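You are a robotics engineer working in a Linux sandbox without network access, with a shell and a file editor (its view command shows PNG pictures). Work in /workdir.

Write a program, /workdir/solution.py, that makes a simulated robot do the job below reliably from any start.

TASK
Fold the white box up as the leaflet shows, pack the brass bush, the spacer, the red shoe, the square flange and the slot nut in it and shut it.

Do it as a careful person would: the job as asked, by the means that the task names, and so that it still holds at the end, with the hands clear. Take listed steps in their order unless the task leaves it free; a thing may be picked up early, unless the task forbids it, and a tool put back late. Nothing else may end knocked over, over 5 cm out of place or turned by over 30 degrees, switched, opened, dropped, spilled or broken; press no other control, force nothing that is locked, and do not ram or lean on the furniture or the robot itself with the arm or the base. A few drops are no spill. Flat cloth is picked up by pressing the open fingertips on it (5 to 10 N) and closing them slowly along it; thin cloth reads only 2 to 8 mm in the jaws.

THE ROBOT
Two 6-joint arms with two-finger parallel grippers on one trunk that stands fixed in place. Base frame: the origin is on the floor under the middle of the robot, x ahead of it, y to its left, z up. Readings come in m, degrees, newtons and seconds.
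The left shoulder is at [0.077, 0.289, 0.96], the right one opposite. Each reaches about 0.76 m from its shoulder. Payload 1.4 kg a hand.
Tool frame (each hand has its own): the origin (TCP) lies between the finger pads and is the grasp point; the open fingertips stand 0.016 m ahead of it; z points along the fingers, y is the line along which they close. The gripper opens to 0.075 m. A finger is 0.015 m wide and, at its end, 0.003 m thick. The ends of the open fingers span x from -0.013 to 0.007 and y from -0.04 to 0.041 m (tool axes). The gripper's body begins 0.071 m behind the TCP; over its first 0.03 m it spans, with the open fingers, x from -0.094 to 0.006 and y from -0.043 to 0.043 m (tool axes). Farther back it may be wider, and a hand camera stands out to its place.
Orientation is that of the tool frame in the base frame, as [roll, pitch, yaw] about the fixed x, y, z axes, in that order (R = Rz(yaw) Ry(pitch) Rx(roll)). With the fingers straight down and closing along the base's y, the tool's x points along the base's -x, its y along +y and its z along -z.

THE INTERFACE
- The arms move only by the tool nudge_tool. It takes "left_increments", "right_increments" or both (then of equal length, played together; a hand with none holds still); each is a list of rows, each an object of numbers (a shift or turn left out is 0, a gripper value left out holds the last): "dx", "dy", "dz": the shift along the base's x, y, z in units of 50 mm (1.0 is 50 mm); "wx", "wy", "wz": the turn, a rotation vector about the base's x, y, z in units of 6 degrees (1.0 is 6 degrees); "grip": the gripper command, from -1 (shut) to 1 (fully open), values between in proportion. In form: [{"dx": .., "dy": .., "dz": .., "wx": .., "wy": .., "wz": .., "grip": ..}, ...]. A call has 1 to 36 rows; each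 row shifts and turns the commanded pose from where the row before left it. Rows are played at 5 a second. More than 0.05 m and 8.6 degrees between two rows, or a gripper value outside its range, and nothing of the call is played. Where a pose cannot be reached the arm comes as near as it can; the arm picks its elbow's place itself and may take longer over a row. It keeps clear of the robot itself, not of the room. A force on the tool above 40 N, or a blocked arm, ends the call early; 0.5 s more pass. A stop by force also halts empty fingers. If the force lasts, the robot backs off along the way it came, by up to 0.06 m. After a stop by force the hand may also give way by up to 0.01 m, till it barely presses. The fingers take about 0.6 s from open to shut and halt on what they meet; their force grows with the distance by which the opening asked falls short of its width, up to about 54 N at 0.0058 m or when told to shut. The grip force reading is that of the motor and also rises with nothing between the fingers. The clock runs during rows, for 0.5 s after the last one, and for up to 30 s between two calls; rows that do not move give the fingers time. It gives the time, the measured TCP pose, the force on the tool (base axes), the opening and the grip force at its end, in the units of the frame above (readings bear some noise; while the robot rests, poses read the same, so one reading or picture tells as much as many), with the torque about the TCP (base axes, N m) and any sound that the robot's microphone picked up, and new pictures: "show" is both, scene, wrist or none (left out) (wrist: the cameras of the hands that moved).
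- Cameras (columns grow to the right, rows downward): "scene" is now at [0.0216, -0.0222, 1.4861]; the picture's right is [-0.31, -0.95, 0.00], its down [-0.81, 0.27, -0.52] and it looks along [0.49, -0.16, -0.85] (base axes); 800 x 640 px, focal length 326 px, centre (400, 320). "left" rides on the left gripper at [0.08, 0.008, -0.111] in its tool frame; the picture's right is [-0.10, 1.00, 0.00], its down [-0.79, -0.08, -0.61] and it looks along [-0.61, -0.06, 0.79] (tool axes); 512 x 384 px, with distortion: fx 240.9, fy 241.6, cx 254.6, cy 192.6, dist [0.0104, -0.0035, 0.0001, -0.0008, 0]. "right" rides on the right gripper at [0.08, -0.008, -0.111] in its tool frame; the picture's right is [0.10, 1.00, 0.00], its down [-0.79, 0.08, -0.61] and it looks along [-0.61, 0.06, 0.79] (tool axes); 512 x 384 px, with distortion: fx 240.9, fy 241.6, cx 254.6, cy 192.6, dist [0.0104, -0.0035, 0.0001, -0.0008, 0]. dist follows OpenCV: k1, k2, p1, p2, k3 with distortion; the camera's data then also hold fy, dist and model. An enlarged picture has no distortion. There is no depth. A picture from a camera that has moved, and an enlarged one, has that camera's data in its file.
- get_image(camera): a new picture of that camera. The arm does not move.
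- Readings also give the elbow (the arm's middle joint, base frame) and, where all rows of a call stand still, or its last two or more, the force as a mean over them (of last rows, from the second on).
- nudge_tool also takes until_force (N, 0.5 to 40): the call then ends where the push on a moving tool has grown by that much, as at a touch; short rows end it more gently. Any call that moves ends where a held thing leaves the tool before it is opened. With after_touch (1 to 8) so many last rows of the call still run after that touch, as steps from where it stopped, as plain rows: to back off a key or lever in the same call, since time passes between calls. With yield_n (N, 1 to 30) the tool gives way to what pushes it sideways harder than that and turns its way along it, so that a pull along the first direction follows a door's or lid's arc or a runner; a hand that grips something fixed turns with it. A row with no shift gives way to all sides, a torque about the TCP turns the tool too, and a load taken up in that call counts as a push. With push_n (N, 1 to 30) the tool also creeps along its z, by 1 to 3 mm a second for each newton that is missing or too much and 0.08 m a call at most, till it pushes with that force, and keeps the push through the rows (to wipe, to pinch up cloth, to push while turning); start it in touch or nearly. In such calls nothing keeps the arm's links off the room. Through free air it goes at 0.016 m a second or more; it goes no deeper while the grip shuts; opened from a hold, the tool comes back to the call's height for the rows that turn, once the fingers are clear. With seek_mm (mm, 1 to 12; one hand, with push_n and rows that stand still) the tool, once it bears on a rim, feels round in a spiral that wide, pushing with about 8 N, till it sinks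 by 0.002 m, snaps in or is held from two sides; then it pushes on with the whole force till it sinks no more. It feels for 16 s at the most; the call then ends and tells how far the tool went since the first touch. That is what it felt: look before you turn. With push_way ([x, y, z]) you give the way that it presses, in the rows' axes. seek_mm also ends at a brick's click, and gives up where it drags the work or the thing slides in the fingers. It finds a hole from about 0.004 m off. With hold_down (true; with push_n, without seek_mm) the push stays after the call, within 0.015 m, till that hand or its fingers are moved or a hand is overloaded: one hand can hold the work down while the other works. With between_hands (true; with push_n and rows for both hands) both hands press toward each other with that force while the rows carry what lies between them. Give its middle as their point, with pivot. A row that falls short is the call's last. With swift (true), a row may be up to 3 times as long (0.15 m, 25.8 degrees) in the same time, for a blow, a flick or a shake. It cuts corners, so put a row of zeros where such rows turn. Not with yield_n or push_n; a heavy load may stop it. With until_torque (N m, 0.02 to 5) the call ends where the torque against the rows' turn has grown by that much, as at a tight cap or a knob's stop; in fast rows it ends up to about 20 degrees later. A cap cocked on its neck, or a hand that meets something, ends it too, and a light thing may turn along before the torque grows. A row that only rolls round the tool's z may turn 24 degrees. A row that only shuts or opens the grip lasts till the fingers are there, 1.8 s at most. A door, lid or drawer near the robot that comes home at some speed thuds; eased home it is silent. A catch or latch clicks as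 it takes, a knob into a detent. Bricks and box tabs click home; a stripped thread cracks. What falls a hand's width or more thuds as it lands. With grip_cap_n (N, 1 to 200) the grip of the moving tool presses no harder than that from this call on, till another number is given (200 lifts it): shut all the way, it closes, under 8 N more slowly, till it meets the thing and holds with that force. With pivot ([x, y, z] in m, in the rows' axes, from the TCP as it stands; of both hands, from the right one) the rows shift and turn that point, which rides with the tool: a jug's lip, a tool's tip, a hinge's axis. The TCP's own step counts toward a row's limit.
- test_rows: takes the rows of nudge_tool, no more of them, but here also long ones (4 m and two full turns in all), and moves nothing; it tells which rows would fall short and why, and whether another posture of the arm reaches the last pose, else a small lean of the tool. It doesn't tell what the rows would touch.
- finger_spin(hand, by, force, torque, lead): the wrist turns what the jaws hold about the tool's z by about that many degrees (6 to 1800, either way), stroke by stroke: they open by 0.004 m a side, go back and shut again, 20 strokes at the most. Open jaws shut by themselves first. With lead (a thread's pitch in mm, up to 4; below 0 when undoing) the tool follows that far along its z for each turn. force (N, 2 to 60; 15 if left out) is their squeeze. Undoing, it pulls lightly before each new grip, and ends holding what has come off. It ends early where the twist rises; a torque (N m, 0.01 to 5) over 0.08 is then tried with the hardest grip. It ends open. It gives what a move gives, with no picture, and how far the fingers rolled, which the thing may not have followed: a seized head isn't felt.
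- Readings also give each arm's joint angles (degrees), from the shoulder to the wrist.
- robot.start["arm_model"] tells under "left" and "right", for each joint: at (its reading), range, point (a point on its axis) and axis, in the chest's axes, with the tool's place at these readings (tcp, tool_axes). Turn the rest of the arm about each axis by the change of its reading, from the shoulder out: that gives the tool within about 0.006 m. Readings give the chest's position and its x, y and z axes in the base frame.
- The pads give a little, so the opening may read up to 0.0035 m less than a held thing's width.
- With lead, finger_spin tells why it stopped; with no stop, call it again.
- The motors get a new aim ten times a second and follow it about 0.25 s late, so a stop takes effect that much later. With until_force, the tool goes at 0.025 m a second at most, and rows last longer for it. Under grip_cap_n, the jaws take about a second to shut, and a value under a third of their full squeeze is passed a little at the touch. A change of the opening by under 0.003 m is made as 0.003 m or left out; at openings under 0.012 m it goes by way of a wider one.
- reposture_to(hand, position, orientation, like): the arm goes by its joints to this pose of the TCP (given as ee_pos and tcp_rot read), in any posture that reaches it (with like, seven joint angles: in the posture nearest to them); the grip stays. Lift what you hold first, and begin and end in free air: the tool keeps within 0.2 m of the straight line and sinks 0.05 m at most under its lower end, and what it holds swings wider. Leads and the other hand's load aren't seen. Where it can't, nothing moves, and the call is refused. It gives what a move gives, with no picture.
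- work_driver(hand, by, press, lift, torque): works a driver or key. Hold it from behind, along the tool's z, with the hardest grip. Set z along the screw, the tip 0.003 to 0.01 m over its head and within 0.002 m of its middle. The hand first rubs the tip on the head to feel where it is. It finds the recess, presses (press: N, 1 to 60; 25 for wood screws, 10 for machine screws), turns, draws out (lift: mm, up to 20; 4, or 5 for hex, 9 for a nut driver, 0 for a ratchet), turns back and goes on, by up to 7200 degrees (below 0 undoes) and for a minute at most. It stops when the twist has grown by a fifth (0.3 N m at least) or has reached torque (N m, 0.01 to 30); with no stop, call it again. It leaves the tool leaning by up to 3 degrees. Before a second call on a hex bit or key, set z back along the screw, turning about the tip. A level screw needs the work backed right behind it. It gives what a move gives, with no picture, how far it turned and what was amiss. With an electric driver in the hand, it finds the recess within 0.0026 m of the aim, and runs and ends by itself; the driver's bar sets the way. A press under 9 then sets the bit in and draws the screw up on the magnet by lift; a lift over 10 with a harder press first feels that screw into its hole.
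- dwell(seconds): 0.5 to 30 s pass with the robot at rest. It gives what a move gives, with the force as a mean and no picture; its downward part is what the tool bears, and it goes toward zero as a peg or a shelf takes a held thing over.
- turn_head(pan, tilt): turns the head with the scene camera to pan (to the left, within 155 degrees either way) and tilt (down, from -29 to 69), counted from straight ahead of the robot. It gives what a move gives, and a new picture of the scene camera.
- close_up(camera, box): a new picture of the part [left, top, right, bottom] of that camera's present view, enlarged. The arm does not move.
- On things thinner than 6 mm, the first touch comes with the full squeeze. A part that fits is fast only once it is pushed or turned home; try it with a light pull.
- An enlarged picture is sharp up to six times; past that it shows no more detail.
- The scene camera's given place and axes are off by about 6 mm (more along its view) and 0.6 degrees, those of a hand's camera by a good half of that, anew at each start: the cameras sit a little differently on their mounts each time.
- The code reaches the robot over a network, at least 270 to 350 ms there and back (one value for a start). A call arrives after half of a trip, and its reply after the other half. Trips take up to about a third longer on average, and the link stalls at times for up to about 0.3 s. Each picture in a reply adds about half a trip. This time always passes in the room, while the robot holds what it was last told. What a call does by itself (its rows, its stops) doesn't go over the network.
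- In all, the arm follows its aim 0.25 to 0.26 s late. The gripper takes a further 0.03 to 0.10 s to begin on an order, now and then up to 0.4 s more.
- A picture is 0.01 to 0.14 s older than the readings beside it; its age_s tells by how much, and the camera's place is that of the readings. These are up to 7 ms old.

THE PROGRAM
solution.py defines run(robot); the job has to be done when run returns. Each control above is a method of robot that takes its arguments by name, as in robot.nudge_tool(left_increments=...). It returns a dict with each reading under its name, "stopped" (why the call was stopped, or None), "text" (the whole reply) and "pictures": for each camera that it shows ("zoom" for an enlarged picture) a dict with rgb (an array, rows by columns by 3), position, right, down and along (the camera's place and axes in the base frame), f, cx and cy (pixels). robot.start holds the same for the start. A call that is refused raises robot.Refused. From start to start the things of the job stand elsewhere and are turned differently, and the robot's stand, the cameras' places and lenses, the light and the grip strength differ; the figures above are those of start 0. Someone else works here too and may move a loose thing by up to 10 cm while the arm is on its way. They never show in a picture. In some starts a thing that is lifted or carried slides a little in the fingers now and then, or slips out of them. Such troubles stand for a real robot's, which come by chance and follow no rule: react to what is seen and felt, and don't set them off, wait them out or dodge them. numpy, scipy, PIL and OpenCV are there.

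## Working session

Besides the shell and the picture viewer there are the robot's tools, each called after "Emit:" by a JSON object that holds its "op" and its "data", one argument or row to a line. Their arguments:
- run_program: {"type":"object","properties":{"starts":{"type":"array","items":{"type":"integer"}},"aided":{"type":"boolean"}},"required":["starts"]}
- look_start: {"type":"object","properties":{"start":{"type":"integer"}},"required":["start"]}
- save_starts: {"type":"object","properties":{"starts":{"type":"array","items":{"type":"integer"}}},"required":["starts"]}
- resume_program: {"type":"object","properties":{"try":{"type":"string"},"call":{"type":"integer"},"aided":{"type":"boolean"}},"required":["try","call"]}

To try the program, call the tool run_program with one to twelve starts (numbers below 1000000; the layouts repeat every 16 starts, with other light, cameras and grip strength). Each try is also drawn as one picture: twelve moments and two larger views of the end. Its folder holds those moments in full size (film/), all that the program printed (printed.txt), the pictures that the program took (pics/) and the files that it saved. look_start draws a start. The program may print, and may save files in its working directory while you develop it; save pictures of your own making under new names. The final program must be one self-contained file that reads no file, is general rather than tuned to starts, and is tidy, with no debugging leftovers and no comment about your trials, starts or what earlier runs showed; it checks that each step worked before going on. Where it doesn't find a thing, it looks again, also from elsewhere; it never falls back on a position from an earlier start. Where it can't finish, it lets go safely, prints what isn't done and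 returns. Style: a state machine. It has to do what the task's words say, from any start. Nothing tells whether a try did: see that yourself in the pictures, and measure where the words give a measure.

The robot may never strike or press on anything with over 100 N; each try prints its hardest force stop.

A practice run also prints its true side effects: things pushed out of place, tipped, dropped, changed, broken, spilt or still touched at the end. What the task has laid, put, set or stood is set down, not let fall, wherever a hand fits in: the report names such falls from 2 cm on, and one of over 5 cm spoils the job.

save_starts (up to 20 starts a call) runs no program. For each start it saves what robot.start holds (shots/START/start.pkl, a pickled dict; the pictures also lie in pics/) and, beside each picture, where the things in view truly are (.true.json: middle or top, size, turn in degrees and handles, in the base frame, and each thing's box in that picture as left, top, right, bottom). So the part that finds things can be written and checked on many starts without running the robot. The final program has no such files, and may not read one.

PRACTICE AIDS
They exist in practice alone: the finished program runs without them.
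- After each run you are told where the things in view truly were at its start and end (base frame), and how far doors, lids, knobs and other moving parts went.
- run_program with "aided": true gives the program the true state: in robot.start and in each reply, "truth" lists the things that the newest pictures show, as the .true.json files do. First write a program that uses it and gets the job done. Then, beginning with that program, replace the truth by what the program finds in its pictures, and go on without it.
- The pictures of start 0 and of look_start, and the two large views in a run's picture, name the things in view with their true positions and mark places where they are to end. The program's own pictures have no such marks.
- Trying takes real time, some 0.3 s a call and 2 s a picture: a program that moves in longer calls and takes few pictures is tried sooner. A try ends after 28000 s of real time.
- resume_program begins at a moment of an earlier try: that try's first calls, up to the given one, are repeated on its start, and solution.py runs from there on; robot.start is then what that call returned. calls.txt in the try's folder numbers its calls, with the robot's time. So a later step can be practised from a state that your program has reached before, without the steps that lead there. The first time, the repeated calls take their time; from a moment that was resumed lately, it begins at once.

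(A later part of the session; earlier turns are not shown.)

```bash
cd /workdir; wc -l dev/src/*; cat solution.py
```

```text
  275 dev/src/a_base.py
  177 dev/src/b_box.py
  121 dev/src/c_vision.py
  172 dev/src/d_cell.py
   21 dev/src/d_eyes.py
  342 dev/src/e_job.py
  287 dev/src/f_job.py
 1395 total
import sys; sys.path.insert(0,'/workdir/dev'); import harness
def run(robot): harness.run(robot,resume=('102_start1',281),state='crease_inner',most=7,setbacks=0,fine={'prise':3})
```

```bash
cd /workdir/dev; cat src/a_base.py src/b_box.py
```

```text
"""Folds the white mailer box, packs five parts in it and shuts it.

The box frame has its origin on the table under the middle of the floor, Y toward the front wall and
Z up. Places in it are given in millimetres, places in the base frame in metres, angles in degrees.
"""
import contextlib
import functools
import itertools
import re
from collections import Counter, namedtuple

import cv2
import numpy as np
from scipy.ndimage import gaussian_filter, map_coordinates
from scipy.optimize import least_squares
from scipy.spatial import ConvexHull
from scipy.spatial.transform import Rotation

X, Y, Z = np.eye(3)


class Setback(Exception):
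    """A step did not work; it may be tried again."""


class Slip(Setback):
    """The jaws have lost their hold."""


# ---------------------------------------------------------------------------------------- geometry

def vec(*values):
    return np.array(values, float)


def unit(v):
    return v / np.linalg.norm(v)


def sin(degrees):
    return np.sin(np.radians(degrees))


def cos(degrees):
    return np.cos(np.radians(degrees))


def wrap(degrees, period=360):
    return (degrees + period / 2) % period - period / 2


def skew(v):
    return np.array([[0, -v[2], v[1]], [v[2], 0, -v[0]], [-v[1], v[0], 0]])


def exp_rot(v):
    return cv2.Rodrigues(np.array(v, float))[0]


def log_rot(R):
    return Rotation.from_matrix(R).as_rotvec()


def turn(axis, degrees):
    return exp_rot(axis * np.radians(degrees))


def tilt(toward, degrees):
    """The turn that swings hanging fingers toward a level direction."""
    return turn(np.cross(toward, Z), degrees)


def hanging(x_axis):
    """Tool orientation with the fingers straight down."""
    return np.c_[x_axis, np.cross(-Z, x_axis), -Z]


def ahead(lean):
    """Tool orientation with the jaws along Y and the fingers leaning toward X."""
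    return tilt(X, lean) @ hanging(-X)


def corners(xs, ys, zs):
    return np.array([(x, y, z) for x in xs for y in ys for z in zs], float)


# -------------------------------------------------------------------------------------------- arms

OPEN = 75

# A tool pose in the base frame, the opening in mm (None keeps it) and the wrench that the tool exerts.
Way = namedtuple("Way", "p R gap load", defaults=(None, np.zeros(6)))


def between(start, goal, share):
    return Way(start.p + share * (goal.p - start.p), exp_rot(share * log_rot(goal.R @ start.R.T)) @ start.R,
               goal.gap, start.load + share * (goal.load - start.load))


def fingertip(R, y=0.0):
    """The lowest point of a finger's end (tool axes, mm) at the place y along the jaws."""
    return vec(np.clip(-40 * R[2, 0], -6, 6), y, 16)


def hand_hulls(gap):
    """Convex pieces of a hand (tool axes, mm): two fingers, rail, motor and camera."""
    sections = ((16, -6, 6.5, 0, 3), (-35, -53, 7, 1, 17), (-54, -95, 7.5, 2, 24), (-72, -95, 7.5, 2, 27))
    fingers = [np.vstack([corners((x0, x1), (side * (gap / 2 + y0), side * (gap / 2 + y1)), (z,))
                          for z, x0, x1, y0, y1 in sections]) for side in (1, -1)]
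    return fingers + [corners((-95, 8), (-43, 43), (-92, -65)), corners((-74, -14), (-30, 30), (-190, -92)),
                      corners((-14, 95), (-20, 20), (-132, -100))]


def clearance(way, points):
    """About how many millimetres the hand stays away from points."""
    local = np.c_[1000 * (points - way.p) @ way.R, np.ones(len(points))]
    return min((local @ ConvexHull(hull).equations.T).max(1).min() for hull in hand_hulls(way.gap))


class Arm:
    """Kinematics of one arm, a fitted model of how it differs from its readings, and its command."""

    JOINTS = [0, 1, 3, 4, 5, 6]
    STIFFNESS = vec(320, 360, 320, 16, 14, 10)
    FLEX = vec(1, 1, 1, 12, 12, 12) / 1000
    SEED = vec(20, 20, 100, 50, 90, 0)
    BULK = np.vstack(hand_hulls(0)[2:]) / 1000

    def __init__(self, name, start):
        model, chest = start["arm_model"][name], vec(*start["chest position"])
        self.name = name
        self.zero, self.range, self.points, axes = (
            np.array(model[key], float)[self.JOINTS] for key in ("at", "range", "point", "axis"))
        self.points += chest
        self.axes = axes / np.linalg.norm(axes, axis=1)[:, None]
        self.tcp = model["tcp"] + chest
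        self.tool = Rotation.from_matrix(np.transpose(model["tool_axes"])).as_matrix()
        self.errors = np.zeros(24)
        self.lessons = []
        self.trim = np.zeros(3)
        self.vigour, self.adrift = 1.0, False
        self.update(start)
        self.yield_command()

    def update(self, reply):
        self.q = vec(*reply[self.name + "_joint angles"])[self.JOINTS]
        self.gap = 1000 * reply[self.name + "_finger_gap"]
        self.read = (vec(*reply[self.name + "_ee_pos"]),
                     Rotation.from_euler("xyz", reply[self.name + "_tcp_rot"], degrees=True).as_matrix())

    def yield_command(self):
        """Takes the present pose as the commanded one, as the robot does after a stop."""
        self.command, self.aim = self.read, self.pose()

    def pose(self):
        error = self.error(self.q)
        return Way(self.read[0] + error[3:], exp_rot(error[:3]) @ self.read[1])

    def chain(self, q):
        R, t, points, axes = np.eye(3), np.zeros(3), [], []
        for point, axis, angle in zip(self.points, self.axes, np.radians(q - self.zero)):
            points.append(R @ point + t)
            axes.append(R @ axis)
            step = exp_rot(axes[-1] * angle)
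            R, t = step @ R, step @ (t - points[-1]) + points[-1]
        p, points, axes = R @ self.tcp + t, np.array(points), np.array(axes)
        return p, R @ self.tool, points, np.vstack([np.cross(axes, p - points).T, axes.T])

    def solve(self, p, R, q=SEED):
        """Joint angles for a pose as read, and whether they reach it."""
        weight = vec(1, 1, 1, 0.2, 0.2, 0.2)
        for _ in range(60):
            now_p, now_R, _, J = self.chain(q)
            miss = weight * np.r_[p - now_p, log_rot(R @ now_R.T)]
            if np.linalg.norm(miss) < 1e-4:
                break
            J = J * weight[:, None]
            step = np.degrees(J.T @ np.linalg.solve(J @ J.T + 1e-4 * np.eye(6), miss))
            q, before = np.clip(q + step * min(1, 20 / np.abs(step).max()), *self.range.T), q
            if np.abs(q - before).max() < 1e-2:
                break
        return q, np.linalg.norm(miss) < 1e-3

    def basis(self, q):
        """Turn and shift of the hand per unit of joint offset, sag, shoulder error and camera mount."""
        p, R, points, J = self.chain(q)
        masses = ((1, 1.3, points[1:3].mean(0)), (2, 1.0, points[2:4].mean(0)), (3, 0.45, points[4]),
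                  (4, 0.4, points[5]), (5, 0.7, p + R @ vec(-0.04, 0, -0.09)))
        gravity = [sum(-9.8 * mass * (at - points[j]) @ np.cross(Z, J[3:, j]) for link, mass, at in masses
                       if link >= j) for j in range(6)]
        J, one, none = np.roll(J, 3, 0), np.eye(3), np.zeros((3, 3))
        return np.hstack([J * 0.03, J * gravity * [0, 0.001, 0.001, 0.008, 0.008, 0.008],
                          np.vstack([one, -skew(p - self.points[0])]) * 0.012, np.vstack([none, one]) * 0.008,
                          np.vstack([R, skew(R @ vec(0.08, 0, -0.111)) @ R]) * 0.006, np.vstack([none, R]) * 0.005])

    def error(self, q):
        return self.basis(q)[:, :18] @ self.errors[:18]

    def learn(self, rows, misses):
        """Refits the error model with more measurements, each scaled by its uncertainty."""
        self.lessons.append((rows, rows @ self.errors + misses))
        A, b = (np.concatenate(part) for part in zip(*self.lessons))
        self.errors = np.linalg.solve(A.T @ A + np.eye(len(self.errors)), A.T @ b)

    def finger(self, y=0.0):
        """Where a fingertip is, with the links bent by their load."""
        hand = self.pose()
        lever, flex = hand.R @ fingertip(hand.R, y) / 1000, self.chain(self.q)[3] @ (self.FLEX * self.torques())
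        return hand.p + lever - flex[:3] - np.cross(flex[3:], lever)

    def feel(self, height, y=0.0):
        """Learns from a fingertip that is pressed on something of known height."""
        tip = self.finger(y)
        row = np.r_[np.cross(tip - self.read[0], Z), Z] @ self.basis(self.q) * (np.arange(24) < 18)
        if abs(height - tip[2]) < 0.008:
            self.learn(row[None] / 0.001, vec(height - tip[2]) / 0.001)

    def order(self, way, q=SEED):
        """The pose to command so that the tool truly stands at a way and exerts its load, the joints, their room."""
        for _ in range(2):
            error = self.error(q)
            p, R = way.p - error[3:], exp_rot(-error[:3]) @ way.R
            q, reached = self.solve(p, R, q)
        now_p, now_R, _, J = self.chain(q)
        wound = q + np.degrees(self.vigour * J.T @ way.load * (1 / self.STIFFNESS + self.FLEX))
        wound_p, wound_R = self.chain(wound)[:2]
        room = min(np.min([q, wound] - self.range[:, 0]), np.min(self.range[:, 1] - [q, wound]), q[2] - 20)
        bulk = wound_p + self.BULK @ wound_R.T
        off_trunk = 1000 * np.maximum(bulk[:, 0] - 0.16, np.abs(bulk[:, 1]) - 0.24).min()
        room = max(min(room, off_trunk - 6), 0) if reached and off_trunk > 0 else -1.0
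        return (p + self.trim + wound_p - now_p, wound_R @ now_R.T @ R), q, room

    def give(self, way, push):
        """The millimetres by which the arm yields to a downward push of a fingertip that does not slide."""
        J = self.chain(self.order(way)[1])[3][:3]
        return 1000 * self.vigour * push / np.linalg.inv(J * (1 / self.STIFFNESS + self.FLEX) @ J.T)[2, 2]

    def margin(self, ways):
        """The least room in degrees that the joints have at these ways; below zero if out of reach."""
        least, q = 90.0, self.SEED
        for way in ways:
            _, q, room = self.order(way, q)
            least = min(least, room)
            if least < 0:
                break
        return least

    def way_at(self, q, gap=None):
        (p, R), error = self.chain(q)[:2], self.error(q)
        return Way(p + error[3:], exp_rot(error[:3]) @ R, gap)

    def above(self, way, height):
        """An unloaded way some millimetres over this one; drawn toward the shoulder or leaning where joints run out."""
        inward = unit((self.points[0] - way.p) * (1, 1, 0))
        for share in (0, 0.15, 0.3):
            option = Way(way.p + (Z + share * inward) * height / 1000, way.R, way.gap)
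            if self.margin([option]) > 3:
                return option
        q = self.order(way)[1]
        for _ in range(6):
            miss = way.p + Z * height / 1000 - self.way_at(q).p
            q[:3] += np.degrees(np.linalg.lstsq(self.chain(q)[3][:3, :3], miss, rcond=0.05)[0])
            q = np.clip(q, np.maximum(self.range[:, 0] + 4, vec(-180, -180, 24, -180, -180, -180)), self.range[:, 1] - 4)
        return self.way_at(q, way.gap)

    def torques(self):
        """What the joints exert, from how far they lag behind their command."""
        p, R = self.chain(self.q)[:2]
        wound = self.solve(self.command[0] - self.trim + p - self.read[0], self.command[1] @ self.read[1].T @ R, self.q)[0]
        return self.STIFFNESS * np.radians(wound - self.q)

    def effort(self):
        """The force that the tool exerts."""
        J, weight = self.chain(self.q)[3], 1 / vec(0.8, 1.0, 0.8, 0.15, 0.12, 0.1)
        return np.linalg.lstsq(J[:3].T * weight[:, None], self.torques() * weight, rcond=None)[0]


# --------------------------------------------------------------------------------------------- box

CARD, WALL, LID = 2.8, 49.3, 153.1
Panel = namedtuple("Panel", "parent hinge out outline")


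def make_panels():
    """The flat blank: each panel's parent, a point of its crease, the way it sticks out, its outline."""
    def both(half):
        return half + [(-x, y) for x, y in half[::-1]]

    panels = {
        "floor": (None, (0, 0), Y, both([(86.5, -81.5), (86.5, 81.5)])),
        "front": ("floor", (0, 81.5), Y, both([(87, 81.5), (87, 130.7)])),
        "top": ("front", (0, 130.7), Y, both([(83.4, 130.7), (83.4, 137.4)])),
        "inner": ("top", (0, 137.4), Y,
                  both([(83.4, 137.4), (81.2, 183.7), (65, 183.7), (63, 186.6), (31, 186.6), (29, 183.7)])),
        "back": ("floor", (0, -81.5), -Y, both([(86.5, -130.9), (86.5, -81.5)])),
        "lid": ("back", (0, -130.9), -Y, both([(82.5, -284), (82.5, -130.9)])),
        "tuck": ("lid", (0, -284), -Y, both([(65.4, -323), (76.4, -284)]))}
    for sign, side in ((1, "far"), (-1, "near")):
        for name, parent, (hinge_x, hinge_y), out, outline in (
                (side, "floor", (86.5, 0), sign * X, [(86.5, -78.5), (135.7, -78.5), (135.7, 78.5), (86.5, 78.5)]),
                (side + " front ear", side, (86.5, 78.5), Y,
                 [(89.7, 78.5), (133.7, 78.5), (133.7, 117.5), (124.3, 137.6), (89.7, 137.6)]),
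                (side + " back ear", side, (86.5, -78.5), -Y,
                 [(89.7, -135), (124.3, -135), (133.7, -114.5), (133.7, -78.5), (89.7, -78.5)]),
                (side + " wing", "lid", (82.5, -215), sign * X,
                 [(82.5, -136.5), (82.5, -277), (122.6, -261), (122.6, -181), (114, -165), (106, -153),
                  (98, -145), (90, -139.5)])):
            panels[name] = (parent, (sign * hinge_x, hinge_y), out, [(sign * x, y) for x, y in outline][::sign])
    return {name: Panel(parent, vec(*hinge, CARD / 2), out, np.array(outline, "f4"))
            for name, (parent, hinge, out, outline) in panels.items()}


def make_rim(step=3):
    """Points on the panels' outlines: panel number, place, outward normal and whether the card is cut there."""
    slots = [np.array([(x - 18, 72.4), (x - 18, 76.7), (x + 18, 76.7), (x + 18, 72.4)], "f4") for x in (47, -47)]
    rim = []
    for number, outline in [*enumerate(panel.outline for panel in PANELS.values()), *((0, slot) for slot in slots)]:
        for a, b in zip(outline, np.roll(outline, -1, 0)):
            count = int(np.linalg.norm(b - a) / step)
            normal = unit(b - a)[::-1] * (1, -1)
            for k in range(count):
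                point = a + (b - a) * (k + 0.5) / count
                beyond = tuple(map(float, point + 0.6 * normal))
                cut = any(outline is slot for slot in slots) or all(
                    cv2.pointPolygonTest(panel.outline, beyond, False) < 0 for panel in PANELS.values())
                rim.append((number, *point, *normal, cut))
    rim = np.array(rim)
    flat = np.zeros((len(rim), 1))
    return rim[:, 0].astype(int), np.c_[rim[:, 1:3], flat + CARD / 2], np.c_[rim[:, 3:5], flat], rim[:, 5] > 0


def make_chart():
    """The number of the panel at each millimetre of the flat blank, 255 beside it."""
    chart = np.full((700, 700), 255, "u1")
    for number, panel in enumerate(PANELS.values()):
        cv2.fillPoly(chart, [((panel.outline + 350) * 16).astype("i4")], number, shift=4)
    return chart


PANELS = make_panels()
RIM_PANEL, RIM_POINT, RIM_NORMAL, RIM_CUT = make_rim()
CHART = make_chart()

# How a flap is bent: where on its crease, the way it sticks out, its length, how far behind the crease a finger may
# stand, the pull that keeps this finger there, the angle and force of the last press, and the angle to be kept.
Flap = namedtuple("Flap", "hinge out length room brace peak press enough")
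SIDES, LID_FLAPS = ("far", "near"), ("far wing", "near wing", "tuck")
FLAPS = {"top": Flap(PANELS["top"].hinge, Y, 53, 44, 4, 150, 6, 62),
         "tuck": Flap(PANELS["tuck"].hinge, -Y, 39, 49, 1, 122, 0, 46),
         **{side: Flap(PANELS[side].hinge - 50 * Y, PANELS[side].out, WALL, 59, 4, 165, 19, 80) for side in SIDES},
         **{wing: Flap(PANELS[wing].hinge - 5 * Y, PANELS[wing].out, 40.1, 50, 1, 174, 14, 94)
            for wing in ("far wing", "near wing")}}


def set_after(peak):
    """The angle that a crease keeps after it was bent this far."""
    return 0.6 * max(peak - 15, 0)


class Box:
    """Where the box stands and how far each crease is bent."""

    def __init__(self, x, y, yaw, table, angles=None):
        self.origin, self.yaw, self.R = vec(x, y, table), yaw, turn(Z, yaw)
        self.angles = dict(angles or dict.fromkeys(PANELS, 0.0))

    def changed(self, shift=(0, 0, 0), **angles):
        return Box(*(self.origin[:2] + shift[:2]), self.yaw + shift[2], self.origin[2], {**self.angles, **angles})

    def moved(self, pivot, shift, spin):
        """The box shifted and turned about one of its points."""
        turned = self.changed((0, 0, spin))
        return turned.changed((*(self.place(pivot) + shift - turned.place(pivot))[:2], 0))

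    def slope(self, name):
        """How far a flap is bent; the top counts as one with the inner wall, and the back with the lid."""
        return self.angles[name] + self.angles[{"top": "inner", "back": "lid"}.get(name, "floor")]

    def place(self, point):
        return self.origin + point @ self.R.T / 1000

    def local(self, p):
        return 1000 * (p - self.origin) @ self.R

    def way(self, point, R, tip, force=np.zeros(3), gap=None):
        """The way that puts a point of the tool (tip) on a point of the box and exerts a force there."""
        R, force = self.R @ R, self.R @ force
        lever = R @ tip / 1000
        return Way(self.place(point) - lever, R, gap, np.r_[force, np.cross(lever, force)])

    def frames(self):
        """For each panel the turn and shift from the flat blank to its present place in the box frame."""
        frames = {None: (np.eye(3), np.zeros(3))}
        for name, panel in PANELS.items():
            R, t = frames[panel.parent]
            bend = tilt(panel.out, self.angles[name])
            frames[name] = R @ bend, R @ (panel.hinge - bend @ panel.hinge) + t
        return tuple(np.array(part) for part in zip(*(frames[name] for name in PANELS)))

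    def edges(self):
        """The rim points in the box frame."""
        R, t = (part[RIM_PANEL] for part in self.frames())
        return np.einsum("nij,nj->ni", R, RIM_POINT) + t

    def covers(self, eye, targets):
        """For rays from the eye to targets (box frame), the share of the way at which they first meet card."""
        first = np.full(len(targets), np.inf)
        for number, (R, t) in enumerate(zip(*self.frames())):
            start, along = (eye - t) @ R, (targets - eye) @ R
            share = (CARD / 2 * (1 + np.sign(start[2] - CARD / 2)) - start[2]) / (along[:, 2] + 1e-9)
            column, row = np.clip(np.round(start[:2] + share[:, None] * along[:, :2]) + 350, 0, 699).astype(int).T
            first = np.where((CHART[row, column] == number) & (share > 0), np.minimum(first, share), first)
        return first


# ------------------------------------------------------------------------------------------- parts

class Part(namedtuple("Part", "length width height round slot")):
    """Sizes in mm, whether it is round, and its place in the box."""

    def span(self, across):
        return self.length if across else self.width


PARTS = {"spacer": Part(42, 42, 17, True, (44, -31)),
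         "square flange": Part(46, 46, 16, False, (40, 29)),
         "slot nut": Part(32, 30, 20, False, (-1, -35)),
         "brass bush": Part(38, 38, 20, True, (-44, -31)),
         "red shoe": Part(52, 26, 18, False, (-38, 31))}

# The room kept for the other job's things, from the yellow line's front end; the taller ones stand farther back.
NEIGHBOURS = np.vstack([corners((depth - 0.02, depth, depth + 0.02), np.arange(start, 0.3, 0.02), np.arange(top, 0, -0.02))
                        for depth, start, top in ((0.09, 0.095, 0.025), (0.21, 0.045, 0.045), (0.31, 0.045, 0.125))])

# The middle of a part's foot and the heading of its length.
Spot = namedtuple("Spot", "p yaw")


def crown(name, spot):
    """Points round the top of a part."""
    part, angles = PARTS[name], np.arange(0, 360, 15)
    ring = np.c_[cos(angles), sin(angles)]
    if not part.round:
        ring /= np.abs(ring).max(1, keepdims=True)
    return spot.p + np.c_[ring * (part.length / 2, part.width / 2), np.full(len(ring), part.height)] @ turn(Z, spot.yaw).T / 1000


def grip(place, heading, lean, gap):
    """The way at which the fingers stand on both sides of a part's foot."""
    R = turn(Z, heading) @ ahead(lean)
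    middle = R @ vec(0, 0, 8)
    return Way(place + vec(-middle[0], -middle[1], 4.5 - R[2] @ fingertip(R)) / 1000, R, gap)
```

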